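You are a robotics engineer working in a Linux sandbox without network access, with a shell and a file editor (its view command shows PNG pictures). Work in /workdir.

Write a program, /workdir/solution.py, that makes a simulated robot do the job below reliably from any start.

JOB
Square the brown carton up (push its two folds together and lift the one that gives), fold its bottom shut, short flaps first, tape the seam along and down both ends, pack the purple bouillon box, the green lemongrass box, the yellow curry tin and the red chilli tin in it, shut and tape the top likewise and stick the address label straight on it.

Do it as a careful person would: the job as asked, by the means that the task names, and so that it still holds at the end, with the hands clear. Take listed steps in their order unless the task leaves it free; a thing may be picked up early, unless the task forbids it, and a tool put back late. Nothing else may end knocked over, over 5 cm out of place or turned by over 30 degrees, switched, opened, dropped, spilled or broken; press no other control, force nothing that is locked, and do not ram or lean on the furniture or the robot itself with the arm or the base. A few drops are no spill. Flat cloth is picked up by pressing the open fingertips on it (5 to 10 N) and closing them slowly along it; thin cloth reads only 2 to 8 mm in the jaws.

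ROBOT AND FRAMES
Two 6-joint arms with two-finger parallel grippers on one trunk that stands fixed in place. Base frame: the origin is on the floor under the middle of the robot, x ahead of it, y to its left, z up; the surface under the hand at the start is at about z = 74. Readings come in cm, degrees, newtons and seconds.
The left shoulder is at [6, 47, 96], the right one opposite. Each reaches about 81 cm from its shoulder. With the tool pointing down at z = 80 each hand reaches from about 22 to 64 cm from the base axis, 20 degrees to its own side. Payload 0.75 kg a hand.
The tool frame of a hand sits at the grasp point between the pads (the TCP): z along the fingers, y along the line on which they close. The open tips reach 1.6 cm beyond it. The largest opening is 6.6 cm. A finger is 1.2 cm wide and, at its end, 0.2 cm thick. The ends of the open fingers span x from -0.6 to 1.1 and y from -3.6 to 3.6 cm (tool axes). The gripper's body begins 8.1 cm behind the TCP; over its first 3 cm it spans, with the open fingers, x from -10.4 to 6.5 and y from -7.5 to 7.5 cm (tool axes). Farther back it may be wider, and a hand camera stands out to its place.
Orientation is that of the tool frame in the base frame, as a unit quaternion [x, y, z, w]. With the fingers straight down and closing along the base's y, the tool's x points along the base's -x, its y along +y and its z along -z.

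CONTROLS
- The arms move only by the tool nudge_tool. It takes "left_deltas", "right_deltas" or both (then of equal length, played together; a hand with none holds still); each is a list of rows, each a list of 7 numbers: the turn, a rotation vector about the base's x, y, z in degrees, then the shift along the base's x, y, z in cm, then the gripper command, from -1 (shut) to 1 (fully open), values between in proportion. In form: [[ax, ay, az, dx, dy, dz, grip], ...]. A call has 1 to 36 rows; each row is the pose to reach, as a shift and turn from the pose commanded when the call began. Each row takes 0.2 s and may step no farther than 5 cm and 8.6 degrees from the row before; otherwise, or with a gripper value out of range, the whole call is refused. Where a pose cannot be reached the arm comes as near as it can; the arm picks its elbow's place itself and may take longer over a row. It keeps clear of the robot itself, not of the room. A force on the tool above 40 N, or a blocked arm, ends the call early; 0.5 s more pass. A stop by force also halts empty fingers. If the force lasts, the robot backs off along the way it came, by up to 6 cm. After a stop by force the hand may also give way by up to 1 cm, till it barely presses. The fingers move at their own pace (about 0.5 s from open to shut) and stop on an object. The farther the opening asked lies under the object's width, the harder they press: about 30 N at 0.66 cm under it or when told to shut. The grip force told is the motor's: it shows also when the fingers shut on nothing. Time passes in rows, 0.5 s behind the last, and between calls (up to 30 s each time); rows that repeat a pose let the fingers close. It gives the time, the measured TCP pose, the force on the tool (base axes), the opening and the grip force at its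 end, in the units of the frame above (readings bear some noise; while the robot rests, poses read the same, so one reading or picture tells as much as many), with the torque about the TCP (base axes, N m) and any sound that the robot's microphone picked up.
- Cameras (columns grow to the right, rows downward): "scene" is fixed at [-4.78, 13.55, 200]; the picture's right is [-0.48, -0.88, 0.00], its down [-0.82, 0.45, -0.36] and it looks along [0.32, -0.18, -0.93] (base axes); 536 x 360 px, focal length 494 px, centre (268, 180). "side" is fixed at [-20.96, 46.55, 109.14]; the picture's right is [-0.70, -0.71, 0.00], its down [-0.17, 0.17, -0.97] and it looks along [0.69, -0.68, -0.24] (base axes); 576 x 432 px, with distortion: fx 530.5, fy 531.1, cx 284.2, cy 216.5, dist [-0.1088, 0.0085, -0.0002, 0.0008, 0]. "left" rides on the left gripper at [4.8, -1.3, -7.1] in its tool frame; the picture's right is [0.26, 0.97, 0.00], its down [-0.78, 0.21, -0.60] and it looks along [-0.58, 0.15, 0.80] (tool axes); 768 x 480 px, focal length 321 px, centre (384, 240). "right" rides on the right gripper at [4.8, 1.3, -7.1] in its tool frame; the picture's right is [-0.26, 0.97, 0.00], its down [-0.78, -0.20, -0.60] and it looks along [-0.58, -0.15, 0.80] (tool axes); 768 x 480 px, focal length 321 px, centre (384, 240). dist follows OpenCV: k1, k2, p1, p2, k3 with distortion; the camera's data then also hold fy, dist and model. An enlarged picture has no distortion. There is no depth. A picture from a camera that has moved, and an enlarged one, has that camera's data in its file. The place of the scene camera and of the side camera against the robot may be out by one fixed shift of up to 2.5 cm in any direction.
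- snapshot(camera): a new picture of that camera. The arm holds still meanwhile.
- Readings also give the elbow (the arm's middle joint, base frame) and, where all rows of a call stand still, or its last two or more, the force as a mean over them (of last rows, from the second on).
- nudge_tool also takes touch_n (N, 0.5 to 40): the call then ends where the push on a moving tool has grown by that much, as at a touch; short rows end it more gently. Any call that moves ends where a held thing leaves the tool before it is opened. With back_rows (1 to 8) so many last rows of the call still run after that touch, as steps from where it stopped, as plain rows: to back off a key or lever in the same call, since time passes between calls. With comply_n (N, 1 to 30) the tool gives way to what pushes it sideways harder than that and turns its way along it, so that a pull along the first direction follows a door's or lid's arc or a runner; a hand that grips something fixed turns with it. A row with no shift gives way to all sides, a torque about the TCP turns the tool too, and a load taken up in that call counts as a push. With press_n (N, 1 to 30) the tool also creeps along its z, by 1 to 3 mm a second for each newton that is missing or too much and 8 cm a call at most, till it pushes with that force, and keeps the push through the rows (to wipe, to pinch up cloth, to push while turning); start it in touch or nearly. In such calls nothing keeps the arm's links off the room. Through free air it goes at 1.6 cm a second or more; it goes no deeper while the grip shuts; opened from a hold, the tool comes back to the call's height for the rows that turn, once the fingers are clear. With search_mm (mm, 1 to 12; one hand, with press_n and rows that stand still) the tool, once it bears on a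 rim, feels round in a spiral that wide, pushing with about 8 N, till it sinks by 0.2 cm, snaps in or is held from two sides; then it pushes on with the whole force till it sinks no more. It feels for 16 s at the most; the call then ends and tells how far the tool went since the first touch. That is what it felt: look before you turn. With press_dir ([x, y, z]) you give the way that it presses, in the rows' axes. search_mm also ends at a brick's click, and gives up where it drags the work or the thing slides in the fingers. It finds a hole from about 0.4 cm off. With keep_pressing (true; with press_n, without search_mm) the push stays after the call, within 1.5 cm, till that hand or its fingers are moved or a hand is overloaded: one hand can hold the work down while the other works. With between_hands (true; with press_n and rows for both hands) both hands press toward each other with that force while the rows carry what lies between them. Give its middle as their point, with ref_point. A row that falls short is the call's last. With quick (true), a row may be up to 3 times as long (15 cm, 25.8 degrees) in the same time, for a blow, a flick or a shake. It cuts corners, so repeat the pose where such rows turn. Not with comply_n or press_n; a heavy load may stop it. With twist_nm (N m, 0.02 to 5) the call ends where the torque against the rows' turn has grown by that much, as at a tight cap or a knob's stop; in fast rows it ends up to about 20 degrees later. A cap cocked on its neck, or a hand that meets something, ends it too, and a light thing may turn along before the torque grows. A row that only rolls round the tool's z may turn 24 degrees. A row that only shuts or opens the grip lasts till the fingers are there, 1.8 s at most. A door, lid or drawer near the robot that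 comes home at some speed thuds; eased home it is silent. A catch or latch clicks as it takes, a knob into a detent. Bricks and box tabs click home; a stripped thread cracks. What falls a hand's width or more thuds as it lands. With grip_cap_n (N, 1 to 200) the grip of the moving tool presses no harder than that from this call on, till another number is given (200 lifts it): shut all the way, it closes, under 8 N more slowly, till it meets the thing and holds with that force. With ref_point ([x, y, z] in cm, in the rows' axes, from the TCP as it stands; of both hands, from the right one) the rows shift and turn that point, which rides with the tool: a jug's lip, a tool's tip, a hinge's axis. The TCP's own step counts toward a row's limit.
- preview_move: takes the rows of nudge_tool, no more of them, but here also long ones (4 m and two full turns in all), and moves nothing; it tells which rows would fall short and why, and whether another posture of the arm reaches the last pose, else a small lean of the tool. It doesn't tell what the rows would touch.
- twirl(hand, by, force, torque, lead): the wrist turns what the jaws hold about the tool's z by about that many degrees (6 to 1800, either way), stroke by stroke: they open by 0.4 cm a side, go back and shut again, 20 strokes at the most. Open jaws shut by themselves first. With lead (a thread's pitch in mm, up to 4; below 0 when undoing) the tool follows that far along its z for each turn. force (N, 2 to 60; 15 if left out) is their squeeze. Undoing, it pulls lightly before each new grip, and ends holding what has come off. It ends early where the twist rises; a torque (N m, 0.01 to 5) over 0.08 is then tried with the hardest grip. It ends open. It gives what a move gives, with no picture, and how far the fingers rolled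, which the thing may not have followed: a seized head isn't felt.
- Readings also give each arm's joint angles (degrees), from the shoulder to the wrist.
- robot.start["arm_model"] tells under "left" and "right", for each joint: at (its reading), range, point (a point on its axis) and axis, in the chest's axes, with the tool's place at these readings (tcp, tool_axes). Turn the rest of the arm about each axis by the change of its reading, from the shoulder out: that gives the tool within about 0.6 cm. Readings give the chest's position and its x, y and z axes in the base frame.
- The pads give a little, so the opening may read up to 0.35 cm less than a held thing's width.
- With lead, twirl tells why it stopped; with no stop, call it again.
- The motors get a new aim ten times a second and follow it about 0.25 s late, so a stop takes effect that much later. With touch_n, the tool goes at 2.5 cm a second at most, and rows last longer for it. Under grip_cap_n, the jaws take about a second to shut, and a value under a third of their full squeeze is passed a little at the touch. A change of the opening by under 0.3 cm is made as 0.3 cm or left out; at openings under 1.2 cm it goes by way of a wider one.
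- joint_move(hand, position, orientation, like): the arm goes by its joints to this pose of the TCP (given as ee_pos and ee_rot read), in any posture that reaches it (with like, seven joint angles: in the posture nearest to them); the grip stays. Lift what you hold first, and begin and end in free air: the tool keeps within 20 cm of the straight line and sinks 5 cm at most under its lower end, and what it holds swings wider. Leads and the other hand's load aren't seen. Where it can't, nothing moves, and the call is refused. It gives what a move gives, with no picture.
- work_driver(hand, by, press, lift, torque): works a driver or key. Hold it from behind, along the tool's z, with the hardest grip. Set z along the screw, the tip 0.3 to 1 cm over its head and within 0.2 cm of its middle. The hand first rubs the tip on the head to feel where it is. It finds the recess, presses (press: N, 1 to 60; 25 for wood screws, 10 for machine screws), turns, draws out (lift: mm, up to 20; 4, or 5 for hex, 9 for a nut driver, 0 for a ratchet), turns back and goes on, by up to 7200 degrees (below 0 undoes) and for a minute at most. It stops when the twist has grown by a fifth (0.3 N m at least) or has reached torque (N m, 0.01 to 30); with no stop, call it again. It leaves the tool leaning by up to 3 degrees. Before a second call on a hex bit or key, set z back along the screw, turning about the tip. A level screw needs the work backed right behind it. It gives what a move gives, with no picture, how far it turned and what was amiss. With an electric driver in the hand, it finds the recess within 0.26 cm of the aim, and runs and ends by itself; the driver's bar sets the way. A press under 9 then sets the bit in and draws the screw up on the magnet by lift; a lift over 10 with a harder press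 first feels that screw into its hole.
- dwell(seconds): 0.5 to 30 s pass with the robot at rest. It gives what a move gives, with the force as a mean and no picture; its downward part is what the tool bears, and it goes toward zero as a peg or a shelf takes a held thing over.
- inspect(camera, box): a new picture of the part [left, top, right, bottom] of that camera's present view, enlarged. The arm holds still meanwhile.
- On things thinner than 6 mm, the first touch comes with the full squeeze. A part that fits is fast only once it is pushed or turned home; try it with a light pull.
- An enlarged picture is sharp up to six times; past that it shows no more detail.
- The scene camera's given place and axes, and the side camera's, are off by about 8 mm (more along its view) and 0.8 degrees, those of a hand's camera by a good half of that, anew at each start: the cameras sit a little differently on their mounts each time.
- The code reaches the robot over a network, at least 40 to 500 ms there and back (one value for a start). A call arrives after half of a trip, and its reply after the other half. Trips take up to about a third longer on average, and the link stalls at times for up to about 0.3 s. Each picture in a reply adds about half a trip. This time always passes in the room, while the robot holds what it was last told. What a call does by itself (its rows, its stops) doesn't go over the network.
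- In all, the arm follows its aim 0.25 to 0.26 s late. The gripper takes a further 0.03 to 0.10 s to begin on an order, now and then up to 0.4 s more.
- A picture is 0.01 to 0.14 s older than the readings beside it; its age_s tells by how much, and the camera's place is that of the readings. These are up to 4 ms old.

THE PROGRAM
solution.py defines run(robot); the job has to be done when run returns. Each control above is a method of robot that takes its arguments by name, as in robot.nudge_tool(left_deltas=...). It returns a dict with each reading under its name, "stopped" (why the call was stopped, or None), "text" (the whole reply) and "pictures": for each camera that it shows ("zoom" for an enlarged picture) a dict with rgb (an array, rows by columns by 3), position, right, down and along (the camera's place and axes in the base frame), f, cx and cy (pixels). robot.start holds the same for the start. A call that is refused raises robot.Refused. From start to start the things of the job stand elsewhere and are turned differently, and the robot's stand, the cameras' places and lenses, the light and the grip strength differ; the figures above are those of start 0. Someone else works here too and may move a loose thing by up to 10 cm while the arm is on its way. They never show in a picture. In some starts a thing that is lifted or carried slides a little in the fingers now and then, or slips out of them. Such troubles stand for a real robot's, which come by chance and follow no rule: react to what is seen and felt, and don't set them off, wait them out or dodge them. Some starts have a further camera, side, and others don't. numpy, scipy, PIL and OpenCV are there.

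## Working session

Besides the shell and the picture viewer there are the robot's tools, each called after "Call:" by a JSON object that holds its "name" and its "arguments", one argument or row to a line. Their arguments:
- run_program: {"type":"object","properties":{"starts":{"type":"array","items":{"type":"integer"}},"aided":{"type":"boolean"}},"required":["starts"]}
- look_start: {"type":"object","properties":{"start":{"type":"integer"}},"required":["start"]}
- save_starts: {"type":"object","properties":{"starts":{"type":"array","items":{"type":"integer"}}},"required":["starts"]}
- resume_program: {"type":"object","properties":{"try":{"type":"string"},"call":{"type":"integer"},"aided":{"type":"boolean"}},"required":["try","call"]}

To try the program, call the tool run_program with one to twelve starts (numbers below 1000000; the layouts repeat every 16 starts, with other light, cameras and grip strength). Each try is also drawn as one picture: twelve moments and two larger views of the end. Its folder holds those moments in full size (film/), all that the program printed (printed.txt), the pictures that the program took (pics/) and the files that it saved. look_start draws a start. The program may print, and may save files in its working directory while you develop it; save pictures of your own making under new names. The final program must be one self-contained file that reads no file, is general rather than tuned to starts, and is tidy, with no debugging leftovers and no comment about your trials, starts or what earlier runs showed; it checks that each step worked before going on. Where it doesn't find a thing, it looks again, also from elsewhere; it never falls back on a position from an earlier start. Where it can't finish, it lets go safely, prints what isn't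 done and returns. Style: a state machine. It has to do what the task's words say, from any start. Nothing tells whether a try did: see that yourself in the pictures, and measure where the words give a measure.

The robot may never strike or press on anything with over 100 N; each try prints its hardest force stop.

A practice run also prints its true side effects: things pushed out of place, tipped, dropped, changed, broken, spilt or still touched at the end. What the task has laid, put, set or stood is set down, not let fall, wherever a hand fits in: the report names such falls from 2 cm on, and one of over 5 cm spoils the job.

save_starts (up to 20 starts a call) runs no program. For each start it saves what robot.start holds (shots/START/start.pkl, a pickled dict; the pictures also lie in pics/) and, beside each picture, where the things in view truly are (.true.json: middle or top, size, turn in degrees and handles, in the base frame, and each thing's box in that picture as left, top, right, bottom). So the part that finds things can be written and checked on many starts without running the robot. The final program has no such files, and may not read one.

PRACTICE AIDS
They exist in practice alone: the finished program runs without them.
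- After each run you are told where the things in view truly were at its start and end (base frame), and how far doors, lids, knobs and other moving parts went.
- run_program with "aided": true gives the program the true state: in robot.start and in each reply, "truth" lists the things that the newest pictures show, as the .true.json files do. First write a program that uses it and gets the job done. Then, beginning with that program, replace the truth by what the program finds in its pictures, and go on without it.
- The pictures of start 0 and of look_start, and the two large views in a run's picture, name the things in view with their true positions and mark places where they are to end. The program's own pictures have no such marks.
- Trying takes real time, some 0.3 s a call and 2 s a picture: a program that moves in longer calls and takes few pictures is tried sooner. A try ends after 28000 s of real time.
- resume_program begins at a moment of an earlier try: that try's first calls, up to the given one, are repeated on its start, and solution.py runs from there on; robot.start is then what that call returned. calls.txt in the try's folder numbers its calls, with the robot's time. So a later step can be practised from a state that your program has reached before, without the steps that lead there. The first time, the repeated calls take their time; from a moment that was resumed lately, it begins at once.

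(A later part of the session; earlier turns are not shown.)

```bash
cd /workdir && cat src/p6_job.py
```

```text
# ------------------------------------------------------------------- the job

TASKS = ('square the carton', 'fold its bottom', 'tape its bottom', 'pack the goods', 'fold its top', 'tape its top', 'stick the label on')
PINCH_U, SCOOP_TILT, SCOOP_DEPTH, TUBE, BENT = 13.0, 50, 2.3, 25.2, 7
GUN_ANGLE, RESCUES, PATIENCE = 41, 4, 22
CLASP = V(11.35 - 3.3 * sind(40), 3.3 * cosd(40) - 7.85, 0)


class Job(Bench):
    """Each state is a method that does one step, checks it and names the next state."""

    # Where to go on after trouble in a state, if not in the same one.
    AFTER_TROUBLE = dict(calibrate='survey', stand_up='make_room', square='make_room', long_flaps='short_flaps',
                         fetch_gun='find_gun', hang_gun='find_gun', tape='find_gun', return_gun='find_gun', check_tape='hold_shut')

    def __init__(self, robot):
        super().__init__(robot)
        self.done, self.depth, self.gun_home, self.gun_grip, self.sag = 0, None, None, None, None
        self.taped, self.rescues = False, 0

    def run(self, state='survey'):
        effort = {}
        while state:
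            stage = state, self.done, len(self.packed)
            effort[stage] = effort.get(stage, 0) + 1
            if effort[stage] > PATIENCE:
                self.let_go()
                break
            try:
                state = getattr(self, state)()
            except (Trouble, self.hands.robot.Refused) as trouble:
                print(f'{state}: {trouble}')
                effort[stage] += 3
                self.let_go()
                state = self.AFTER_TROUBLE.get(state, state)
        left_over = TASKS[self.done:] + ('put the gun back',) * (self.gun_home is not None)
        print(f'Not done: {", ".join(left_over)}.' if left_over else 'The carton is packed, taped and labelled.')

    def let_go(self):
        """Put down what is held, open the hands and take them away; each part is tried whatever the others do."""
        def clear(arm):
            arm.held = np.zeros((0, 3))
            arm.goal = arm.pose
            arm.grip(min(OPEN, arm.width + 2.5), grip_cap_n=200)
            if self.hands.room(arm, arm.q) < 3 or arm.tip[2] < TABLE + 15:
                back = shifted(arm.goal, -4 * arm.goal[:3, 2])
                arm.move([back, shifted(back, Z * 6)], cm=1.5, loaded=True)
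        put_back, self.put_back = self.put_back, None
        for step in [put_back] * bool(put_back) + [lambda: clear(self.right), lambda: clear(self.left),
                                                   lambda: self.park(self.right), lambda: self.park(self.left)]:
            try:
                step()
            except (Trouble, self.hands.robot.Refused) as trouble:
                print(f'while letting go: {trouble}')

    # Looking round

    def survey(self):
        self.eyes.forget()
        self.hands.obstacles = {'unseen': [block(np.eye(4), (19, 85), (-100, 100), (0, 84))]}
        self.park(self.left, self.right)
        for view in self.views(self.flat.region, self.hands.arms):
            place = self.flat.seek(view)
            if place is not None:
                self.eyes.errors[30:] = place
                if self.eyes.calibrate(view if view.arm else self.eyes.scene(at(on_table(*place), FLAT_CARTON), 9), FLAT_CARTON):
                    return 'calibrate'
        raise Trouble('did not find the flat carton')

    def calibrate(self):
        """Picture the carton from widely different postures, which shows each joint's offset."""
        middle, rng = at(on_table(*self.eyes.errors[30:]), (7.5, 0, 0)), self.hands.rng
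        for arm in self.hands.arms:
            postures = []
            while len(postures) < 40:
                eye = middle + rng.uniform((max(-24, 21 - middle[0]), -25, 22), (14, 25, 38)) + Y * 8 * arm.sign
                T = arm.look_pose(eye, middle + rng.normal(0, (4, 4, 0)), heading(rng.uniform(0, 360)) + Z * rng.uniform(-0.3, 0.5))
                postures += [q for q in arm.postures(T) if arm.margin(q) > 8 and abs(q[3]) < 120 and self.hands.room(arm, q) > 5][:1]
            spread, chosen = np.array(postures) * (1, 1, 1, 0.6, 1, 0.3), [0]
            while len(chosen) < 9:
                chosen.append(int(np.linalg.norm(spread[:, None] - spread[chosen], axis=2).min(1).argmax()))
            fitted = 0
            while chosen:
                k = min(chosen, key=lambda k: np.abs(postures[k] - arm.q).sum())
                chosen.remove(k)
                arm.travel(postures[k])
                self.hands.call('dwell', seconds=0.5)
                fitted += self.eyes.calibrate(self.eyes.hand(arm, balance=True), FLAT_CARTON)
            self.park(arm)
            if fitted < 6:
                raise Trouble(f'the {arm.side} camera\'s pictures of the carton do not agree')
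        return 'take_stock'

    def take_stock(self):
        for things in ([self.flat], self.goods + [self.label], [self.gun]):
            self.locate(things, self.hands.arms)
        del self.hands.obstacles['unseen']
        self.edge = min(thing.points[:, 0].min() for thing in self.goods + [self.flat])
        self.border = min(22, max(good.points[:, 1].max() for good in self.goods) + 2.5)
        self.work = V(np.clip(self.edge + 11.5, 40, 41), -14.5, -46)
        return 'make_room'

    # Squaring the carton

    @staticmethod
    def scoop_pose(T, v, z):
        return T @ tip_pose(aim(tilt(Y, SCOOP_TILT), X), V(PINCH_U, v, z), 3.5)

    @staticmethod
    def raising(T, table, *stages):
        """Tool poses under the carton's near edge, by its angle, by how far its far edge has slid on and by the opening."""
        return [T @ pose(aim(tilt(Y, min(SCOOP_TILT, 92 - BENT - a)), X), V(PINCH_U, 12.7 + slid, table + 0.5) - TUBE * V(0, cosd(a), -sind(a)))
                @ pose(p=(0, -width / 2, SCOOP_DEPTH - TIP)) for a, slid, width in stages]

    def scoop_path(self, T):
        return [self.scoop_pose(T, -13.8, z) for z in (8, 0)] + self.raising(T, 0, (5, 0, OPEN), (45, 1, 0), (90, -13, 0))

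    def holding_down(self, T, blocks):
        """The left hand's way down onto the flat carton, as near to the right hand as it reaches, or None."""
        for x, y in ((3, -2), (1, -3), (-1, -4), (-3, -4)):
            p = at(T, (x, y, 1.2))
            for lean in (25, 35, 44):
                path = [tip_pose(aim(tilt((p - self.left.shoulder) * (1, 1, 0), lean), -Z), p + Z * z) for z in (7, 0)]
                if self.hands.allows(self.left, path, blocks, OPEN):
                    return path
        return None

    def sweep(self, place):
        """Places that the flat carton passes on its way to a new one."""
        return [place_of(blend(self.flat.posed(self.flat.place) @ pose(p=7.5 * X), on_table(*place) @ pose(p=7.5 * X), t) @ pose(p=-7.5 * X))
                for t in np.linspace(0, 1, 5)]

    def in_the_way(self, blocks):
        return [good for good in self.goods if distance(blocks, at(good.pose, good.hull)).min() < 0.4]

    def scoop_place(self):
        """The nearest place of the flat carton at which the right hand has room to scoop it up."""
        rim = grid(*self.flat.extents[0][:2], (1, 1), 9)[::9]
        fixed, now = self.gun.blocks() + self.label.blocks(), at(self.flat.pose, rim)
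        low, high = np.minimum(now.min(0), (0, -49, 0)), np.maximum(now.max(0), (63, 20, 99))
        room = min(0.8, distance(fixed, now).min() - 0.05)
        moves = [(np.hypot(x, y) + 0.3 * abs(a), x, y, a) for x in np.arange(-9, 18, 1.5) for y in np.arange(-12, 13, 1.5) for a in range(-24, 41, 4)]
        best = None
        for cost, x, y, a in sorted(moves):
            if best and cost > best[0]:
                break
            middle = at(self.flat.pose, 7.5 * X) + (x, y, 0)
            place = place_of(pose(turn(Z, self.flat.place[2] + a), middle) @ pose(p=-7.5 * X))
            T, spare = on_table(*place), 0.9 * (cost > 0)
            start = self.scoop_pose(T, -13.8, 0)
            hand = at(start, self.right.shapes[-1])
            if min(start[0, 3] - self.edge + 1.5, distance(FURNITURE[1:], hand).min() + 0.3, distance(fixed, hand).min() - 0.5) < spare:
                continue
            hold = self.right.plan(self.scoop_path(T))[0] > 5 + spare * 3 and self.holding_down(shifted(T, V(1, -1, 0) * (0.4 + 0.6 * spare)), fixed)
            if not hold:
                continue
            way = self.sweep(place)
            swept = np.vstack([at(on_table(*p), rim) for p in way])
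            if distance(fixed, swept).min() > room and (swept >= low - 0.1).all() and (swept <= high + 0.1).all():
                blocks = [b for p in way[1:] if cost > 0 for b in self.flat.blocks(p)]
                blocks += [block(T, (2, 22), (-28, -12), (0, 5)), block(hold[1], (-3, 8), (-4, 4), (-12, -6))]
                cost += 7 * len(self.in_the_way(blocks))
                if not best or cost < best[0]:
                    best = cost, place, blocks
        if not best:
            raise Trouble('no room to pick the carton up')
        return best[1:]

    def make_room(self):
        """Clear the goods from where the carton is worked on, and draw it to where it can be picked up."""
        self.park(self.left, self.right)
        self.locate([self.flat] + self.goods, self.hands.arms)
        place, needed = self.scoop_place()
        needed += [block(on_table(*self.work), (-15, 15), (-15, 15), (0, 18), 15)]
        blocking = self.in_the_way(needed) or [good for good in self.goods if not self.gettable(good, good.place)]
        if blocking:
            if not any(self.move_aside(good, needed) for good in blocking):
                self.no_plan('no free place for the goods')
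            return 'make_room'
        if norm(place - self.flat.place) < 0.1:
            return 'stand_up'
        arm, old = self.right, self.flat.place
        away = bearing(at(self.flat.pose, 7.5 * X) - arm.shoulder) - old[2]
        K = tip_pose(aim(tilt(heading(away), 15), -heading(away)), V(7.5, 0, 1.0))
        arm.grip(OPEN, hold=0)
        arm.goto([shifted(self.flat.pose @ K, Z * 6), on_table(*place) @ K])
        self.sight(self.flat, arm)
        arm.move(shifted(self.flat.pose @ K, Z * 1.0))
        arm.feel(-Z, 3)
        sink = arm.goal[2, 3] - (self.flat.pose @ K)[2, 3] - 0.3
        arm.move([shifted(on_table(*p) @ K, Z * sink) for p in self.sweep(place)], cm=1, deg=3, loaded=True)
        arm.shift(Z * 7, loaded=True)
        self.park(arm)
        self.locate([self.flat], self.hands.arms)
        if norm(self.flat.place - place) > 0.7 * norm(old - place) + 0.7:
            raise Trouble('the carton did not follow the hand')
        return 'make_room'

    def stand_up(self):
        """While the left hand holds the carton down, slide a finger under its back flap; raise it on its far edge and grip it."""
        left, arm = self.hands.arms
        self.hands.move({}, {left: OPEN, arm: OPEN}, hold=0)
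        arm.goto(self.scoop_path(self.flat.pose))
        self.sight(self.flat, arm)
        hold = self.holding_down(self.flat.pose, self.hands.blocks(['carton']))
        if not hold:
            raise Trouble('no place to hold the carton down')
        left.goto(hold)
        left.move(shifted(hold[1], Z * 0.8), cm=2)
        left.feel(-Z, 3.5)
        press = -Z * 2.3 + unit((left.shoulder - left.tip) * (1, 1, 0)) * 1.3
        left.shift(press, cm=0.8, loaded=True)
        self.sight(self.flat, arm)
        T = self.flat.pose
        arm.move(self.scoop_pose(T, -13.8, 0.8), cm=2)
        table = at(arm.feel(-Z, 3), (0, 3.5, TIP))[2] - TABLE
        scoop = lambda *steps: [self.scoop_pose(T, v, table + z) for v, z in steps]
        arm.move(scoop((-13.8, 0.25), (-11.8, 0.3)), cm=0.35, loaded=True)
        arm.move(scoop((-11.5, 1.8), (-10.7, 4.5)), cm=0.4, hold=10, loaded=True)
        arm.move(scoop((-11.3, 1.0), (-10.3, 0.7)), cm=0.7, loaded=True)
        if arm.lag @ T[:3, 1] > 0.9:
            raise Trouble('the finger did not get under the flap')
        left.move([shifted(left.goal, -1.3 * press), shifted(left.goal, Z * 10 - press)], cm=1.5, loaded=True)
        self.park(left)
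        stages = [(a, a / 45, np.interp(a, (10, 33, 37), (OPEN, 1.3, 0))) for a in np.linspace(6, 39, 18)]
        stages += stages[-1:] * 3
        arm.play(self.raising(T, table, *stages), [width for *_, width in stages], loaded=True)
        if not 0.06 < arm.width < 0.55:
            raise Trouble('the back flap is not between the fingers')
        rise = self.raising(T, table, (55, -2, 0), (70, -7, 0), (90, -13, 0))
        arm.move([shifted(R, Z * z) for R, z in zip(rise, (1, 2.5, 2.5))], cm=2, loaded=True, carrying=True)
        arm.shift(Z * (TABLE + TUBE - 1.5 - arm.tip[2]), cm=0.7, loaded=True)
        arm.grip(1.4)
        arm.shift(-Z * 2.3, cm=0.6, loaded=True)
        arm.grip(0, hold=2)
        if arm.width < 0.06:
            raise Trouble('missed the flap')
        self.depth = TABLE + TUBE - arm.tip[2]
        del self.hands.obstacles['carton']
        return 'square'

    def square(self):
        """With the carton in the air, push its left fold round until the creases stay square; then set it down."""
        left, right = self.hands.arms
        tip_level = TABLE + TUBE - self.depth
        back = pose(turn(Z, -45), (40.3, -13, TABLE + 7))
        held = lambda T: T @ tip_pose(aim(tilt(-Y, BENT), X), V(0, (FLAP - self.depth) * sind(BENT), tip_level - TABLE))
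        right.move([shifted(blend(right.goal, held(back), 0.15), Z * 5), held(back)], carrying=True)
        self.hands.obstacles['carton'] = [block(back, (-25, 14), (-1.5, 1.5), (0, TUBE))]

        def post(angle, off=0.0):
            along, out = -heading(angle), heading(angle + 90)
            pointing = -60 + 0.45 * (wrap(bearing(-out) - 45) + 60)
            return tip_pose(aim(heading(pointing), -Z), at(back, -9 * X + 11 * along + (0.4 + off) * out + Z * (TUBE - 9)))
        left.grip(0, hold=0)
        left.goto([shifted(post(0, 8), Z * 6), post(0, 6)] + [post(a) for a in range(0, 140, 20)])
        left.move([post(0, 6), post(0, 1)])
        self.box, first = Box((0, 0, -45), 88, False), 0
        for _ in range(3):
            left.move([post(a) for a in np.linspace(first, 152, 12)], cm=2, hold=5, loaded=True)
            left.move([post(a) for a in np.linspace(152, 85, 6)[1:]] + [post(80, 3)], loaded=True)
            first = 80
        left.move(post(80, 8))
        down = on_table(*self.work) @ pose(p=(-2, 6.8, 0))
        self.hands.move({left: shifted(left.goal, V(-3, 14, 4)), right: held(down)}, cm=1.5, loaded=True)
        right.grip(4)
        right.move(down @ tip_pose(aim(tilt(Y, 20), X), Z * (TUBE + 3)), loaded=True)
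        self.box = Box(self.work, 88, False)
        self.note(self.box)
        self.park(left, right)
        self.see_box()
        if abs(self.box.state[3] - 90) > 9:
            raise Trouble('the carton is not square')
        self.done = 1
        return 'short_flaps'

    # Folding

    def pinch_flap(self, arm, k, x, leans, goal=None, angles=()):
< truncated lines 282-626 >
...    arm.grip(OPEN)
        arm.shift(Z * 11, loaded=True)
        self.gun.place = place_of(self.gun_bed)
        self.note(self.gun)

    def return_gun(self):
        self.park(self.left)
        self.put_back = None
        self.lay_gun()
        return 'find_gun'

    def find_gun(self):
        """Check that the gun is back in its place; if it has fallen, see where it lies and on which face, and rescue it."""
        self.park(self.left, self.right)
        guns = [Gun(face, (20, 72, -68, -2), range(-180, 180, 4)) for face in (1, -1)]
        for view in self.views(guns[0].region, [self.right]) if self.gun_home is not None else ():
            gun = max(guns, key=lambda gun: gun.match(view))
            if not self.confirm(gun, view, gun.seek(view)):
                continue
            if gun.face > 0 and (gap(gun.pose, self.gun_bed) < (3.5, 15)).all():
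                self.gun.place, self.gun_home = gun.place, None
            elif self.rescues < RESCUES:
                self.rescues += 1
                self.rescue_gun(gun)
                return 'find_gun'
            break
        return 'check_tape' if self.taped else 'hold_shut'

    def rescue_gun(self, gun):
        """Lift the gun by the end of its handle, so that it hangs; turn it so that its hub will lie uppermost, and lay it in its place."""
        arm, bed = self.right, self.gun_bed
        high = arm.shoulder + unit((bed[:3, 3] - arm.shoulder) * (1, 1, 0)) * 38 + Z * 21

        def path(twist, skew, lean, round_about, camera):
            grip = gun.pose @ pose(aim(tilt(X, lean), camera * heading(twist)), V(-13.3, gun.face * HANDLE[1], GUN_LEVEL))
            lay = [bed @ pose(turn(Z, skew)) @ pose(aim(tilt(X, b), camera * gun.face * X), V(15.4, HANDLE[1], z) + turn(Y, a) @ V(-28.7, 0, GUN_LEVEL))
                   for a, z, b in ((72, 5, 35), (72, 0, 35), (55, 0, 25), (38, 0, 10), (20, 0, 0), (0, 0.2, -10))]
            R, p, yaw = grip[:3, :3], grip[:3, 3], wrap(bearing(lay[0][:3, 1]) - bearing(grip[:3, 1]))
            yaw -= 360 * np.sign(yaw) * round_about
            lift = [pose(R, p + (high - p) * (1 - cosd(a), 1 - cosd(a), sind(a))) for a in (20, 40, 60)]
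            swing = [pose(turn(Z, yaw * t) @ aim(-Z, R[:, 0]), high) for t in np.linspace(0, 1, 7)]
            return [shifted(grip, Z * 7), grip] + lift + swing + lay

        def free(way):
            """Where the gun lies, the hand may come a little nearer to the side of the table than elsewhere."""
            blocks, hand = self.hands.blocks([gun.name]), np.vstack([at(T, arm.shapes[5]) for T in way])
            return distance(blocks + FURNITURE[:2] + arm.base, hand).min() > 0.35 and self.hands.allows(arm, way, blocks, 5, -2.5)
        self.see_box()
        how = next((how for how in product((0, 14, -14), (0, 9, -9), (0, 20, -20, 40, -40, 55), (0, 1), (1, -1)) if free(path(*how))), None)
        if how is None:
            raise Trouble('no way to get at the fallen gun')
        arm.grip(5, hold=0)
        arm.goto(path(*how))
        self.sight(gun, arm)
        way = path(*how)
        arm.move(way[1], cm=1.5)
        arm.grip(0, grip_cap_n=200)
        if not 1.4 < arm.width < 3:
            raise Trouble('missed the gun\'s handle')
        self.put_back = lambda: arm.move(way[-6:], cm=1.5, loaded=True, carrying=True)
        arm.move(way[2:-5], cm=2, loaded=True, carrying=True)
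        self.put_back()
        self.put_back = None
        arm.grip(5)
        arm.shift(Z * 11, loaded=True)
        self.gun.place = place_of(bed)
        self.note(self.gun)

    def check_tape(self):
        box = self.box
        self.see_box()
        self.centre_box()
        seam = at(box.pose, [(x, y, box.top) for x in np.arange(-10.5, 11, 0.5) for y in (-0.7, 0.7)])
        aside = box.pose[:3, 1] * 4.7
        shares = [coverage(self.eyes.scene(box.points), seam, aside)]
        self.hands.move({}, {arm: OPEN for arm in self.hands.arms}, hold=0)
        for arm in self.hands.arms:
            end = at(box.pose, [(-11.35 * arm.sign, y, box.top - z) for z in (0.8, 1.6, 2.4, 3.2) for y in (-0.7, 0.7)])
            sides = [box.pose[:3, :3] @ V(-x * arm.sign, y, 14) for x in (11, 16) for y in (-6, 0, 6)]
            shares.append(coverage(self.peek(arm, end.mean(0), sides), end, aside))
            self.park(arm)
        if None in shares or shares[0] < 0.93 or min(shares) < 0.85:
            raise Trouble('the tape does not cover the seam and both ends')
        self.done = 6 if box.upright else 3
        return 'stick_label' if box.upright else 'turn_over'

    def hold_shut(self):
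        """After trouble with the shutting or the taping: press the long flaps down again."""
        box, left = self.box, self.left
        box.known = {LEFT, RIGHT}
        self.see_box()
        self.centre_box()
        press = lambda x, z: box.pose @ tip_pose(aim(tilt(X, 45), -X), V(x, 0, box.top + z))
        left.grip(OPEN, hold=0)
        left.goto([press(-5, 8), press(-6.3, -3)])
        left.move([press(-5, 0.5), press(-6.3, -3)], cm=1, hold=3, loaded=True)
        self.check_shut()
        self.see_box(left)
        return 'fetch_gun'

    # Turning over and packing

    def turn_over(self):
        """Clasp two opposite edges, roll the carton over about the line between the hands and set it down."""
        box, spot, last = self.box, V(self.work[0], self.work[1] + 1.5), -88
        self.see_box()

        def clasp(arm, middle, line, roll, pitch, press):
            B = pose(turn(heading(line), roll) @ turn(Z, line - bearing(CLASP)), middle)
            inward = arm.sign * heading(-40)
            R = B[:3, :3] @ aim(inward, Z)
            return tip_pose(turn(np.cross(Z, R[:, 2]), 90 - pitch) @ R, at(B, -arm.sign * CLASP + inward * press))

        def legs(way):
            a, b, c = at(box.pose, Z * 11.5), V(43, -8, TABLE + 23), V(*spot, TABLE + 6.4)
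            line = box.state[2] + bearing(CLASP)
            return [[(a + Z * 5, line, 0, 50, -5.5), (a, line, 0, 50, -4.5)], [(a, line, 0, 50, 1.3)],
                    [(a + Z * 5, line, 0, 50, 1.3), (b, -85, 0, 90, 1.6)], [(b, -85, way * r, 90, 1.6) for r in range(30, 181, 30)],
                    [(c + Z * 7, last, 180, 50, 1.3), (c, last, 180, 50, 1.3)],
                    [(c, last, 180, 50, -1), (c + Z * 2, last, 180, 48, -4.5), (c + Z * 8, last, 180, 48, -7)]]
        path = lambda arm, way: [clasp(arm, *x) for leg in legs(way) for x in leg]
        way = max((1, -1), key=lambda way: min(arm.plan(path(arm, way))[0] for arm in self.hands.arms))
        self.hands.move({}, {arm: OPEN for arm in self.hands.arms}, hold=0)
        for arm in self.hands.arms:
            arm.goto(path(arm, way))
        self.see_box(*self.hands.arms)
        for k, (leg, cm) in enumerate(zip(legs(way), (2, 1, 2, 2, 1.5, 1.5))):
            self.hands.move({arm: [clasp(arm, *x) for x in leg] for arm in self.hands.arms}, cm=cm, deg=6, loaded=k > 0)
        self.box = Box((*spot, last + bearing(CLASP)), 90, True)
        self.note(self.box)
        return 'open_top'

    def open_top(self):
        """Bend the long flaps outward, so that the hand fits in."""
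        left, right = self.hands.arms
        box = self.box
        self.park(left, right)
        self.see_box()
        self.centre_box()
        pinches = {right: (FRONT, self.pinch_flap(right, FRONT, 3, (-30, -15, 0, 15, 30), angles=(-55,))),
                   left: (BACK, self.pinch_flap(left, BACK, 5, (45,), angles=(-55,)))}
        flare = lambda angles, r=5.3, **how: self.hands.move(
            {arm: [box.hinge(k) @ shifted(pinch(a, r), Y * min(0, a + 20) / 15 * (arm is left)) for a in angles]
             for arm, (k, pinch) in pinches.items()}, loaded=True, **how)
        flare((-20, -37, -55), deg=5, hold=6)
        flare((-37, -24))
        self.hands.move({}, {left: 4, right: 4}, loaded=True)
        flare((-24,), 12.5)
        box.flaps[[FRONT, BACK]] = -24
        self.note(box)
        self.park(left, right)
        self.see_box()
        if box.flaps[[FRONT, BACK]].max() > -14:
            raise Trouble('the top does not stay open')
        return 'pack'

    def packing_path(self, good, K, facing, roll):
        """Tool poses down into the carton: the boxes lie side by side in its middle, clear of the short flaps' swing,
        and each tin stands on a box. The hand rolls to reach a side while its body stays between the flaps."""
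        pitch = min(0, 15 - np.degrees(np.arccos(-K[2, 2])))
        path = []
        for z, share in ((19.5 - good.level, 0), (8, 0), (4, 1), (0, 1)):
            T = pose(turn(X, roll * good.row * share) @ turn(Z, facing) @ turn(Y, pitch) @ turn(Z, -bearing(K[:3, 0])))
            foot = V(0, (3.7 if good.round else 3.25) * good.row * share, good.level + z - at(T, good.hull)[:, 2].min())
            path.append(self.box.pose @ shifted(T, foot) @ K)
        return path

    def pack(self):
        arm, box, good = self.right, self.box, self.loose[0]
        self.park(self.left, self.right)
        self.see_box()
        if self.find_inside(good, arm, glance=True):
            return 'pack' if self.loose else 'short_flaps'
        self.locate(self.loose, self.hands.arms)
        grasps = list(self.packing_grasps(good, good.place))
        if not grasps:
            self.bring_in_reach(good)
            return 'pack'
        K = arm.choose(grasps, lambda K: [good.pose @ K])
        self.take(good, arm, K)
        good.level = self.floor_for(good)

        def worth(how):
            path = self.packing_path(good, K, *how)
            hand = np.vstack([at(T, arm.shapes[round(good.width + 1)]) for T in dense(path, 1.5)])
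            return box.room_inside(hand) - how[1] / 50 + min(arm.plan(path)[0], 5)
        try:
            how = max([(facing, roll) for facing in (0, 180) for roll in range(8, 21, 2)], key=worth)
            arm.goto(self.packing_path(good, K, *how))
            self.check_grip(good, arm)
            self.see_box(arm)
            path = self.packing_path(good, K, *how)
            arm.move(path[0])
            arm.settle(path[0], 1)
            path = [shifted(T, arm.lag) for T in path]
            arm.move(path[1], cm=2, carrying=True)
            arm.move(path[2:], cm=1.2, loaded=True, carrying=True)
            if arm.lag[2] < -1:
                path[2:] = [shifted(T, box.pose[:3, 1] * 0.7 * good.row) for T in path[2:]]
                arm.move(path[2:], cm=1.2, loaded=True, carrying=True)
        finally:
            good.level = 0.0
        self.release(good, arm)
        arm.move(path[2::-1], cm=2, loaded=True)
        if not self.find_inside(good, arm):
            raise Trouble(f'the {good.name} is not in the carton')
        return 'pack' if self.loose else 'short_flaps'

    def floor_for(self, good):
        return 2 * BOARD + sum(g.height for g in self.packed if g.row == good.row)

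    def find_inside(self, good, arm, glance=False):
        """Look into the carton for a good; one that is found there counts as packed."""
        x, y = self.box.state[:2]
        target = V(x, y, TABLE + 3)
        view = self.eyes.scene(self.box.points) if glance else self.peek(arm, target, [Z * 31 + heading(a) * 2 for a in (0, 180)])
        good.level = self.floor_for(good)
        place = good.seek(view, (x - 10, x + 10, y - 10, y + 10))
        if place is None or (np.abs(at(inv(self.box.pose), V(*place[:2], 0))[:2]) > (10, 6.5)).any():
            good.level = 0.0
            return False
        good.place = place
        good.fit([view], place)
        self.hands.obstacles.pop(good.name, None)
        self.packed.append(good)
        self.done = 3 if self.loose else 4
        return True

    # The label

    def clear_of_box(self, path):
        """If the left hand would meet the shut carton on a path, slide the carton along its length with that hand's fingertips."""
        box, left = self.box, self.left
        hand = np.vstack([at(T, left.shapes[4]) for T in dense(path, 1)])
        cm = next((cm for cm in (0, 2, 3, 4, 5) if distance(box.blocks(), hand - cm * box.pose[:3, 0]).min() > 1.2), 6)
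        if cm:
            poke = lambda x, z: box.pose @ tip_pose(aim(tilt(X, 30), -X), V(x - 11.2, 0, z))
            left.grip(OPEN, hold=0)
            left.goto([poke(-3, 14), poke(-3, 5), poke(cm, 5)])
            left.move([poke(-3, 5), poke(cm, 5), poke(cm - 3, 5), poke(cm - 3, 14)], cm=1, loaded=True)
            box.state[:2] += cm * box.pose[:2, 0]
            self.note(box)
            self.park(left)
            self.see_box()

    def stick_label(self):
        """Draw the label off its feeder, lay it along the back flap and dab it down with the other hand."""
        left, right = self.hands.arms
        box, label = self.box, self.label
        self.see_box()
        self.locate([label], self.hands.arms)
        flat_hand = aim(tilt(X, 65), -Y)
        end = lambda x, z=0.0: label.pose @ tip_pose(flat_hand, V(x - 5.7, 0, 7.5 + z))
        top = lambda: box.pose @ pose(p=(0, 3, box.top))
        lay = lambda x, z: top() @ tip_pose(flat_hand, V(x, 0, z))
        dab = lambda x, z: top() @ tip_pose(aim(tilt(V(-1, 1, 0), 25), -Y), V(x, 0, z))
        self.clear_of_box([end(-5, 3), end(-2.5), end(1.3), end(-2, 1.5), end(-6, 6)])
        left.grip(3.5, hold=0)
        left.goto([end(-5, 3), end(-3), end(1.3), end(-8, 15), lay(-2.5, 13), lay(-4.4, 0.6)])
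        self.sight(label, left)
        left.move(end(-2.5))
        left.settle(end(-2.5), 1)
        left.shift(label.pose[:3, 0] * 3.8, cm=1)
        left.grip(0)
        left.move([end(-2, 1.5), end(-6, 6), end(-8, 15)], cm=0.9, loaded=True)
        right.grip(0, hold=0)
        right.goto([dab(11, 9), dab(3, 0), dab(-4, 0)])
        left.held = grid((-4, 4), (-7, 7), (2, 12), 3)
        left.goto([lay(-2.5, 13), lay(-4.4, 0.6)])
        self.see_box(right, needed=False)
        left.move(lay(-2.5, 11))
        left.move([lay(-2.5, 6.3), lay(-3.5, 4), lay(-4.4, 0.6)], cm=0.8, loaded=True)
        left.held = np.zeros((0, 3))
        right.move([dab(3.8, 3), dab(3.8, -0.6), dab(3.8, -0.6), dab(3.8, 1.5), dab(0, 1.5), dab(0, -0.6)], cm=1.2, loaded=True)
        left.grip(0.8)
        left.move(lay(-8, 1.2), cm=0.5, loaded=True)
        left.move(lay(-14, 6))
        for x in (-2.5, -4.6):
            right.move([shifted(right.goal, Z * 2.1), dab(x, 1.5), dab(x, -0.6)], cm=1.2, loaded=True)
        right.shift(Z * 8, loaded=True)
        self.park(left, right)
        return 'check_label'

    def check_label(self):
        box, label = self.box, self.label
        self.see_box()
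        label.level = box.top - 7.5
        if not label.fit([self.eyes.scene(box.points)], place_of(box.pose @ pose(p=3 * Y)), 2.0, 25):
            raise Trouble('the label is not on the carton')
        if abs(wrap(label.place[2] - box.state[2])) > 6:
            raise Trouble('the label is askew')
        self.done = len(TASKS)
        return None


def run(robot):
    Job(robot).run()
```

```bash
cd /workdir && sed -n 278,630p src/p6_job.py
```

```text
    # Folding

    def pinch_flap(self, arm, k, x, leans, goal=None, angles=()):
        """Take hold of a flap in a way that lets the hand carry the carton to a goal and turn the flap to the angles.
        Gives the tool's pose in the hinge's frame as a function of the flap's angle."""
        hinge, a0 = self.box.hinge(k), self.box.flaps[k]
        then = hinge if goal is None else on_table(*goal) @ inv(self.box.pose) @ hinge
        path = lambda how: ([hinge @ flap_pinch(a0, *how, r, x) for r in (10.5, 5.3)]
                            + [then @ flap_pinch(a, *how, 5.3, x) for a in (a0, *angles)])
        how = arm.choose([(camera, lean) for camera in (1, -1) for lean in leans], path)
        arm.grip(5, hold=0)
        arm.goto(path(how))
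        self.see_box(arm)
        arm.move(self.box.hinge(k) @ flap_pinch(self.box.flaps[k], *how, 5.3, x), cm=1.5)
        arm.grip(0)
        if arm.width < 0.06:
            raise Trouble('missed the flap')
        return lambda a, r=5.3: flap_pinch(a, *how, r, x)

    def slide_box(self, goal):
        """Slide the open carton by its front flap."""
        box, arm = self.box, self.right
        pinch = self.pinch_flap(arm, FRONT, 3, (-30, -15, 0, 15, 30), goal)
        start, K = box.pose, inv(box.pose) @ arm.goal
        arm.move([blend(start, on_table(*goal), t) @ K for t in np.linspace(0, 1, 7)[1:]], cm=2, loaded=True)
        box.state[:3] = goal
        arm.grip(3)
        arm.move(box.hinge(FRONT) @ pinch(box.flaps[FRONT], 12), loaded=True)
        self.see_box(arm)

    def carry_box(self, goal):
        """Slide the shut carton between both hands, which clasp two opposite edges."""
        box, arms, there = self.box, self.hands.arms, on_table(*goal)

        def path(arm, lean, camera):
            inward = arm.sign * heading(-40)
            stations = [(0, 2, -5), (0, -3, -4)] + [(t, -3.5, 1.3) for t in (0, 0.3, 0.7, 1)] + [(1, -3, -4), (1, 4, -5)]
            return [blend(box.pose, there, t) @ tip_pose(aim(tilt(inward, lean), camera * Z), inward * press - arm.sign * CLASP + Z * (box.top + z))
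                    for t, z, press in stations]
        self.hands.move({}, {arm: OPEN for arm in arms}, hold=0)
        how = {}
        for arm in arms:
            how[arm] = arm.choose([(lean, camera) for lean in (50, 35) for camera in (1, -1)], lambda how: path(arm, *how))
            arm.goto(path(arm, *how[arm]))
        self.see_box(*arms)
        self.hands.move({arm: path(arm, *how[arm])[1:] for arm in arms}, cm=1.2, deg=4, loaded=True)
        box.state[:3] = goal
        self.note(box)
        self.park(*arms)
        self.see_box()

    def centre_box(self):
        """Bring the carton, if it has strayed, to where both hands can work on it."""
        shut = self.box.flaps[FRONT] > 30
        if (gap(self.box.pose, on_table(*self.work)) > ((4.5, 12) if shut else (1.5, 5.5))).any():
            (self.carry_box if shut else self.slide_box)(self.work)

    def short_flaps(self):
        """Fold each short flap right round to its wall, so that it stays level; the other hand steadies the carton."""
        left, right = self.hands.arms
        box = self.box
        if box.flaps[FRONT] > 30:
            return 'hold_shut' if box.flaps[BACK] > 50 else 'long_flaps'
        self.see_box()
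        self.centre_box()
        if RIGHT in box.known:
            pinch = self.pinch_flap(right, RIGHT, 0, (0,), angles=(50,))
            hinge = box.hinge(RIGHT)
            box.known.remove(RIGHT)
            right.move([hinge @ pinch(a) for a in (17, 34, 50)], deg=6, hold=2, loaded=True)
            right.move([hinge @ pinch(a) for a in (35, 20)], hold=0, loaded=True)
            right.grip(OPEN, hold=0)
            right.move(shifted(hinge @ pinch(10), Z * 4.5), loaded=True)
            box.flaps[RIGHT] = 20
            self.see_box(right)
        self.hands.move({}, {left: OPEN, right: OPEN}, hold=0)
        ready = lambda camera, first, out: [fingertip(on_flap(first, r, 1.2, -1.5 * camera), camera, out) for r in (10.5, 5.6)]
        stop = lambda camera, off: fingertip(V(-1.5 * camera, -0.45 - off, -1.2), camera, 35)
        first = {LEFT: min(box.flaps[LEFT], 0) - 8, RIGHT: min(box.flaps[RIGHT], 20) - 8}
        paths = {(right, RIGHT): lambda c: ready(c, first[RIGHT], 20) + [T for _, T, _ in tuck(c, first[RIGHT], 20)],
                 (left, LEFT): lambda c: [shifted(stop(c, 3), Z * 3), stop(c, 0)] + [T for _, T, _ in tuck(c, first[LEFT], 35)]}
        camera = {}
        for (arm, k), path in paths.items():
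            placed = lambda c: [box.hinge(k) @ T for T in path(c)]
            camera[k] = arm.choose((1, -1), placed)
            arm.goto(placed(camera[k]))
        self.see_box(left, right)
        self.hands.move({left: [box.hinge(LEFT) @ stop(camera[LEFT], off) for off in (2, 0)],
                         right: box.hinge(RIGHT) @ ready(camera[RIGHT], first[RIGHT], 20)[1]}, cm=1.5)
        if right.lag[2] < -1.2:
            box.flaps[RIGHT] = 0
            raise Trouble('a finger has landed on the right flap')
        way_back, blocked = {}, False
        for arm, k, out in ((right, RIGHT, 20), (left, LEFT, 35)):
            if arm is left:
                box.flaps[RIGHT] = 90
                self.see_box(left, needed=False)
                box.known.clear()
                left.move([box.hinge(k) @ T for T in (stop(camera[k], 1.5), ready(camera[k], first[k], out)[1])], loaded=True)
            rows = [(a, box.hinge(k) @ T, width) for a, T, width in tuck(camera[k], first[k], out)]
            _, poses, widths = zip(*rows + rows[-1:] * 4)
            arm.play(poses, widths, loaded=True)
            for _ in range(2):
                if arm.pose[2, 3] - poses[-1][2, 3] > 0.8:
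                    arm.grip(widths[-1] + 1.4)
                    arm.move(poses[-1], cm=0.6, loaded=True)
                    arm.grip(widths[-1], hold=3)
            blocked |= arm.lag[2] < -2.2
            rows = [row[1:] for row in rows[::-1] if row[0] >= 88]
            way_back[arm] = rows + [(shifted(rows[-1][0], Z * z), OPEN) for z in (2, 4, 6, 7)]
        self.hands.call('dwell', seconds=4)
        self.hands.play({arm: [T for T, _ in rows] for arm, rows in way_back.items()},
                        {arm: [w for _, w in rows] for arm, rows in way_back.items()}, loaded=True)
        box.flaps[[LEFT, RIGHT]] = 87
        self.hands.move({left: shifted(left.goal, Z * 3 - 7 * box.hinge(LEFT)[:3, 1]), right: shifted(right.goal, Z * 2 - 5 * box.hinge(RIGHT)[:3, 1] - 2 * box.pose[:3, 1])})
        views = self.see_box(left, right)
        box.flaps[[LEFT, RIGHT]] = [box.short_flap_angle(k, views) for k in (LEFT, RIGHT)]
        if blocked or box.flaps[[LEFT, RIGHT]].min() < 78:
            raise Trouble('a short flap does not stay down')
        return 'long_flaps'

    def long_flaps(self):
        """The left hand holds the back flap while the right one shuts the front flap; then it shuts its own and holds both down.
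        Should a finger catch in the seam, the hand is set on anew."""
        left, right = self.hands.arms
        box = self.box

        def front(a, off=0.1):
            p = on_flap(a, np.interp(a, (50, 90), (5.5, 5.3)), off, 1.5) + give(a, 2.2)
            return box.hinge(FRONT) @ fingertip(p, -1, np.interp(a, (50, 90), (22, 28)))

        def back(p, roll, width):
            R = aim(tilt(-X, 45), X)
            return box.hinge(BACK) @ tip_pose(turn(X, -roll) @ R, p + 5 * X, -np.sign(R[1, 1]) * width / 2)
        pinch = lambda a: back(on_flap(a, 5.3, -BOARD / 2) + Y * max(a, 0) / 60, a, 0)
        push = [(V(0, y, z), roll, width) for y, z, roll, width in
                ((6.1, 2.3, 54, 0.9), (6.5, 2.0, 48, 1.5), (6.9, 1.7, 42, 2.1), (7.1, 1.3, 36, 2.7), (7.1, 0.9, 30, 3.3), (7.1, 0.4, 24, 3.9),
                 (7.0, -0.1, 18, 4.5), (6.8, -0.7, 12, 4.5), (6.5, -1.3, 6, 4.5), (6.1, -2.0, 0, 4.5), (5.6, -2.6, 0, 4.5), (5.3, -3, 0, 4.5))]
        box.flaps[[FRONT, BACK]] = np.minimum(box.flaps[[FRONT, BACK]], 50)
        self.centre_box()
        self.hands.move({}, {left: 5, right: OPEN}, hold=0)
        a, b = min(box.flaps[FRONT], 45), min(box.flaps[BACK], 45)
        right.goto([front(a, 4), front(a), front(45), front(90)])
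        left.goto([pinch(b) @ pose(p=-6.5 * Z), pinch(b), pinch(60), back(*push[-1])])
        self.see_box(left, right)
        a, b = min(box.flaps[FRONT], 45), min(box.flaps[BACK], 45)
        self.hands.move({left: pinch(b), right: front(a, 1.5)}, cm=1.5)
        left.grip(0)
        if left.width < 0.06:
            raise Trouble('missed the back flap')
        b = min(b, 2)
        left.move(pinch(b), loaded=True)
        right.move([front(x) for x in np.r_[np.arange(a, 88, 15), 90, 96]], cm=0.8, loaded=True)
        if norm(right.lag) > 2.5:
            raise Trouble('the front flap is stuck')
        box.flaps[[FRONT, BACK]] = 90, b
        self.see_box(left, needed=False)
        self.hands.move({left: [pinch(x) for x in (15, 30, 45, 60)], right: front(96)}, deg=6, loaded=True)
        box.flaps[BACK] = 30
        push += push[-1:] * 3
        left.play([back(*row) for row in push], [width for *_, width in push], loaded=True)
        box.flaps[BACK] = 90
        if left.lag @ box.pose[:3, 1] < -0.7:
            left.move([back(V(0, 6, 2), 0, 4.5), back(*push[-1])], cm=1, hold=3, loaded=True)
        self.check_shut()
        right.shift(Z * 10 - 3 * box.pose[:3, 1], loaded=True)
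        self.note(box)
        self.park(right)
        self.see_box(left)
        self.done = 5 if box.upright else 2
        return 'fetch_gun'

    def check_shut(self):
        """The left hand, which presses on both flaps, must have come to rest astride the seam at the height of shut flaps."""
        if abs(self.left.tip[2] - TABLE - self.box.top - 0.2) > 1 or abs(self.left.lag @ self.box.pose[:3, 1]) > 1.5:
            raise Trouble('the long flaps are not shut')
        self.box.flaps[:], self.box.known = 90, {FRONT, RIGHT, BACK, LEFT}

    # Taping

    def gun_lift(self, home):
        """From the grip on the lying gun's handle: up, half round so that the camera is below, and tilted out."""
        arm, box = self.right, self.box
        grip, R = home[:3, 3], home[:3, :3]
        aside = at(box.pose, (19, -3, box.top + 22))
        first, last = bearing(grip - arm.shoulder), bearing(aside - arm.shoulder)
        above = lambda t: arm.shoulder + heading(first + t * (last - first)) * 38 + Z * 21
        path = [pose(R, grip + (above(0) - grip) * (1 - cosd(a), 1 - cosd(a), sind(a))) for a in (20, 40, 60, 90)]
        total = (box.state[2] - 90 - bearing(R[:, 0])) % 360 - 360 * (wrap(bearing(R[:, 0]) - first) < 0)
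        path += [pose(turn(Z, total * k / 4) @ R, above(k / 8)) for k in range(1, 5)]
        return path + [pose(box.pose[:3, :3] @ aim(tilt(Y, 55), -Y), aside)]

    def fetch_gun(self):
        """Lift the gun by its handle, so that it hangs nose down."""
        arm, gun, self.taped = self.right, self.gun, False
        self.locate([gun], [arm])
        grip = lambda T, twist: T @ pose(aim(-Z, heading(twist)), HANDLE + Z * (GUN_LEVEL + 0.1))
        path = lambda twist: [shifted(grip(gun.pose, twist), Z * 9), grip(gun.pose, twist)] + self.gun_lift(grip(gun.pose, twist))
        twist = max(range(-16, 17, 2), key=lambda twist: min(arm.plan(path(twist))[0], 4) - abs(twist) / 10)
        arm.grip(OPEN, hold=0)
        arm.goto(path(twist))
        self.sight(gun, arm)
        arm.move(grip(gun.pose, twist), cm=1.5)
        arm.grip(0, grip_cap_n=200)
        if not 1.4 < arm.width < 3:
            raise Trouble('missed the gun\'s handle')
        if self.gun_home is None:
            self.gun_home = grip(gun.pose, twist)
        self.gun_grip, self.put_back = pose(aim(V(cosd(GUN_ANGLE), 0, -sind(GUN_ANGLE)), X), HANDLE - Z * 0.4), self.lay_gun
        arm.move(path(twist)[2:], deg=8, loaded=True, carrying=True)
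        del self.hands.obstacles[gun.name]
        return 'hang_gun'

    def hang_gun(self):
        """Measure how the gun hangs; in a lighter grip, swivel it to the angle at which the arm reaches both ends of the carton."""
        arm, wrist = self.right, pose(p=-HAND * Z)
        show = self.with_gun(17, 2.5, 3)
        for swivels in range(3):
            arm.move(show, cm=2.5, deg=4, hold=3, loaded=True, carrying=True)
            if not self.see_gun(range(-30, 57, 2)):
                raise Trouble('cannot see how the gun hangs')
            miss = np.degrees(np.arccos(self.gun_grip[0, 2])) - GUN_ANGLE
            if abs(miss) < 5 or swivels == 2:
                break
            arm.grip(0, grip_cap_n=6)
            arm.move(show @ wrist @ pose(turn(Y, 15 * np.sign(miss) - 2)) @ inv(wrist), deg=3, hold=3, loaded=True, carrying=True)
            arm.grip(0, grip_cap_n=200)
            self.gun_grip = self.gun_grip @ pose(turn(Y, miss))
        self.sag = np.zeros(3)
        self.roll((17, 2.5, 3), cm=1.5)
        self.see_gun()
        return 'tape'

    def with_gun(self, x, z, lean, push=0.0):
        """Tool pose that sets the roller at x and z and has it push along the seam; arm, wrist and pads give under that."""
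        T = gun_pose(x, z, lean) @ self.gun_grip
        moment = push * (T[2, 3] - z) + 1.6 * (x - T[0, 3])
        return self.box.pose @ pose(turn(Y, -0.06 * moment) @ T[:3, :3], T[:3, 3] + V(0.39 * push, 0.14 * abs(push), self.box.top))

    def see_gun(self, swivels=(0, -3, 3)):
        """Fit the gun's pose in the hand, starting from the likeliest of some turns about the line between the pads; tells whether it is seen."""
        tool, G = self.right.pose, inv(self.gun_grip)
        views = [self.eyes.hand(self.left), self.eyes.scene(at(tool @ G, GUN_TAPE), 8)]
        model = lambda x: at(tool @ nudged(x, np.zeros(3)) @ G, GUN_TAPE)
        start = likeliest(views, 'tape', model, [V(0, 0, 0, 0, a, 0) for a in sorted(swivels, key=abs)])
        fit = Fit(views, 'tape', model, start, (0.4, 0.3, 0.4, 1.5, 3, 1.5), 16)
        seen = fit.share > 0.17 and fit.count > 20
        if seen:
            self.gun_grip = inv(nudged(fit.x, np.zeros(3)) @ G)
            self.right.held = at(inv(self.gun_grip), GUN_TAPE.reshape(-1, 3)[::3])
        return seen

    def roll(self, *waypoints, borne=False, cm=0.6, deg=3):
        """Move the roller through places given as for with_gun; unless the carton bears it, note how far it trails."""
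        arm, roller = self.right, at(inv(self.gun_grip), ROLLER)
        arm.move([shifted(self.with_gun(*w), self.sag) for w in waypoints], cm=cm, deg=deg, loaded=True, carrying=True)
        if not borne:
            self.sag = at(arm.goal, roller) - at(arm.pose, roller)

    def hear(self, sound, otherwise):
        if sound not in self.hands.heard:
            raise Trouble(otherwise)

    def dab(self, x, z, lean, push):
        """Tap the roller briskly on an end wall; tells whether it met the wall and whether tape came off the roll."""
        side = np.sign(x)
        self.roll((x + 2.2 * side, z, lean), cm=1.5, deg=5)
        self.roll((x, z, lean, -side * push), borne=True, cm=4.8, deg=8.4)
        met, heard = -side * self.right.lag @ self.box.pose[:3, 0] > 0.55, self.hands.heard
        self.roll((x + 2.2 * side, z, lean), borne=True, cm=2, deg=5)
        return met, 'rip' in heard + self.hands.heard

    def stick(self, x, levels, lean, pushes):
        """Dab at two levels. Where the tape does not take, dab again: lower if the roller went over the rim, else harder
        and for another swivel of the gun, which is measured at the right wall and tried out at the left one."""
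        misses, lower, taken = 0, 0.0, False
        for level, swivels in zip(levels, ((-1, 0, -3, -3, 10), (0, 0))):
            for k, swivel in enumerate(swivels):
                if x < 0:
                    self.gun_grip = self.gun_grip @ pose(turn(Y, swivel))
                elif k:
                    self.see_gun()
                z = level - lower + np.clip(-3.4 - level, -0.1 * k, 0.2 * k)
                met, took = self.dab(x, z, lean, pushes[min(misses, len(pushes) - 1)])
                taken |= took
                if took:
                    break
                if met or taken or x > 0:
                    misses += 1
                else:
                    lower += 0.6
            if not taken:
                raise Trouble('the tape does not stick to the wall')

    def tape(self):
        """Lay the tape up the right wall, along the seam and down the left wall, then tip the blade into it.
        Tape that is being laid is heard ripping off its roll. As far as the dabs pry the jaws apart, the gun droops in them."""
        left, end = self.left, 11 + BOARD + 1.2
        self.roll((end + 2.5, -3.5, -6), cm=1.5, deg=4)
        self.stick(end, (-4.5, -1.7), -6, (3.5, 4.5, 5.5, 6))
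        self.roll((end + 1, 2.5, 0), (10, 2.4, 5), cm=1.2)
        self.see_box(left, needed=False)
        self.see_gun()
        self.roll((10, -1, 5), (1, -1, 5), borne=True)
        self.hear('rip', 'the tape did not stick to the seam')
        top = self.box.pose @ pose(p=Z * self.box.top)
        brace = lambda camera, y, z: top @ tip_pose(aim(tilt(V(0.9, -1, 0), 45), camera * V(1, 0.9, 0)), V(-4, y, z), camera * OPEN / 2)
        way = lambda camera: [brace(camera, 11, 7), brace(camera, 8, 2.5), brace(camera, 5.3, 1.2), brace(camera, 5.8, -3.8)]
        left.move([shifted(left.goal, Z * 8), shifted(left.goal, top[:3, :3] @ V(-4, 6, 11))], OPEN, cm=1.5, loaded=True)
        camera = left.choose((1, -1), way)
        left.goto(way(camera))
        left.move(way(camera)[1:], cm=1.2, loaded=True)
        self.see_box(left, needed=False)
        self.roll((-10.4, -1, 8), (-10.4, 1.8, 8), borne=True)
        self.roll((-end - 2.2, 1.8, 58), cm=2, deg=5)
        width = self.right.width
        self.stick(-end, (-1.6, -3.2), 58, (3.8, 4.4, 4.8))
        x, z = -end, -4.3 + np.clip(4 * (self.right.width - width), 0, 0.8)
        for lean in (45, 38, 34, 31, 29, 27, 23):
            self.roll((x, z, lean, 3.2), borne=True)
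            if 'snap' in self.hands.heard:
                break
            x += np.clip(1.2 - self.right.lag @ self.box.pose[:3, 0], 0, 0.5)
        self.hear('snap', 'the blade did not cut the tape')
        self.roll((-14.5, -4.5, 35), (-15, 2.5, 42), cm=1.5, deg=6)
        self.taped = True
        left.move(way(camera)[2::-1], loaded=True)
        return 'return_gun'

    @property
    def gun_bed(self):
        """The pose in which the gun lay when it was taken."""
        return on_table(*place_of(self.gun_home @ pose(np.diag([1, -1, -1]), HANDLE * (-1, 1, 0))))

    def lay_gun(self):
        """Set the gun's nose on the table where it lay, and lower the handle."""
        arm, home = self.right, self.gun_home
        if arm.width < 1.4:
            raise Trouble('the gun has slipped from the hand')
        x = at(inv(self.box.pose), at(arm.pose @ inv(self.gun_grip), ROLLER))[0]
        out = min(4, 46 - norm((home[:3, 3] - arm.shoulder)[:2]))
        lay = [shifted(home, home[:3, 0] * s + Z * (z - 3)) for s, z in
               ((out, 26), (out, 19.5), (out - 3.4, 16.3), (out - 6.5, 12), ((out - 6.5) / 2, 7.3), (0, 3.2))]
        over = [self.with_gun(max(x, -11), 4, 25 * (x < 0)), self.with_gun(max(x, 0), 4, 0), self.with_gun(14, 4, 0)]
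        arm.move(over + self.gun_lift(home)[-2:2:-1] + lay[:1], deg=8, loaded=True, carrying=True)
        arm.move(lay[1:], cm=1.5, loaded=True, carrying=True)
        arm.held = np.zeros((0, 3))
        arm.grip(OPEN)
        arm.shift(Z * 11, loaded=True)
        self.gun.place = place_of(self.gun_bed)
        self.note(self.gun)
```

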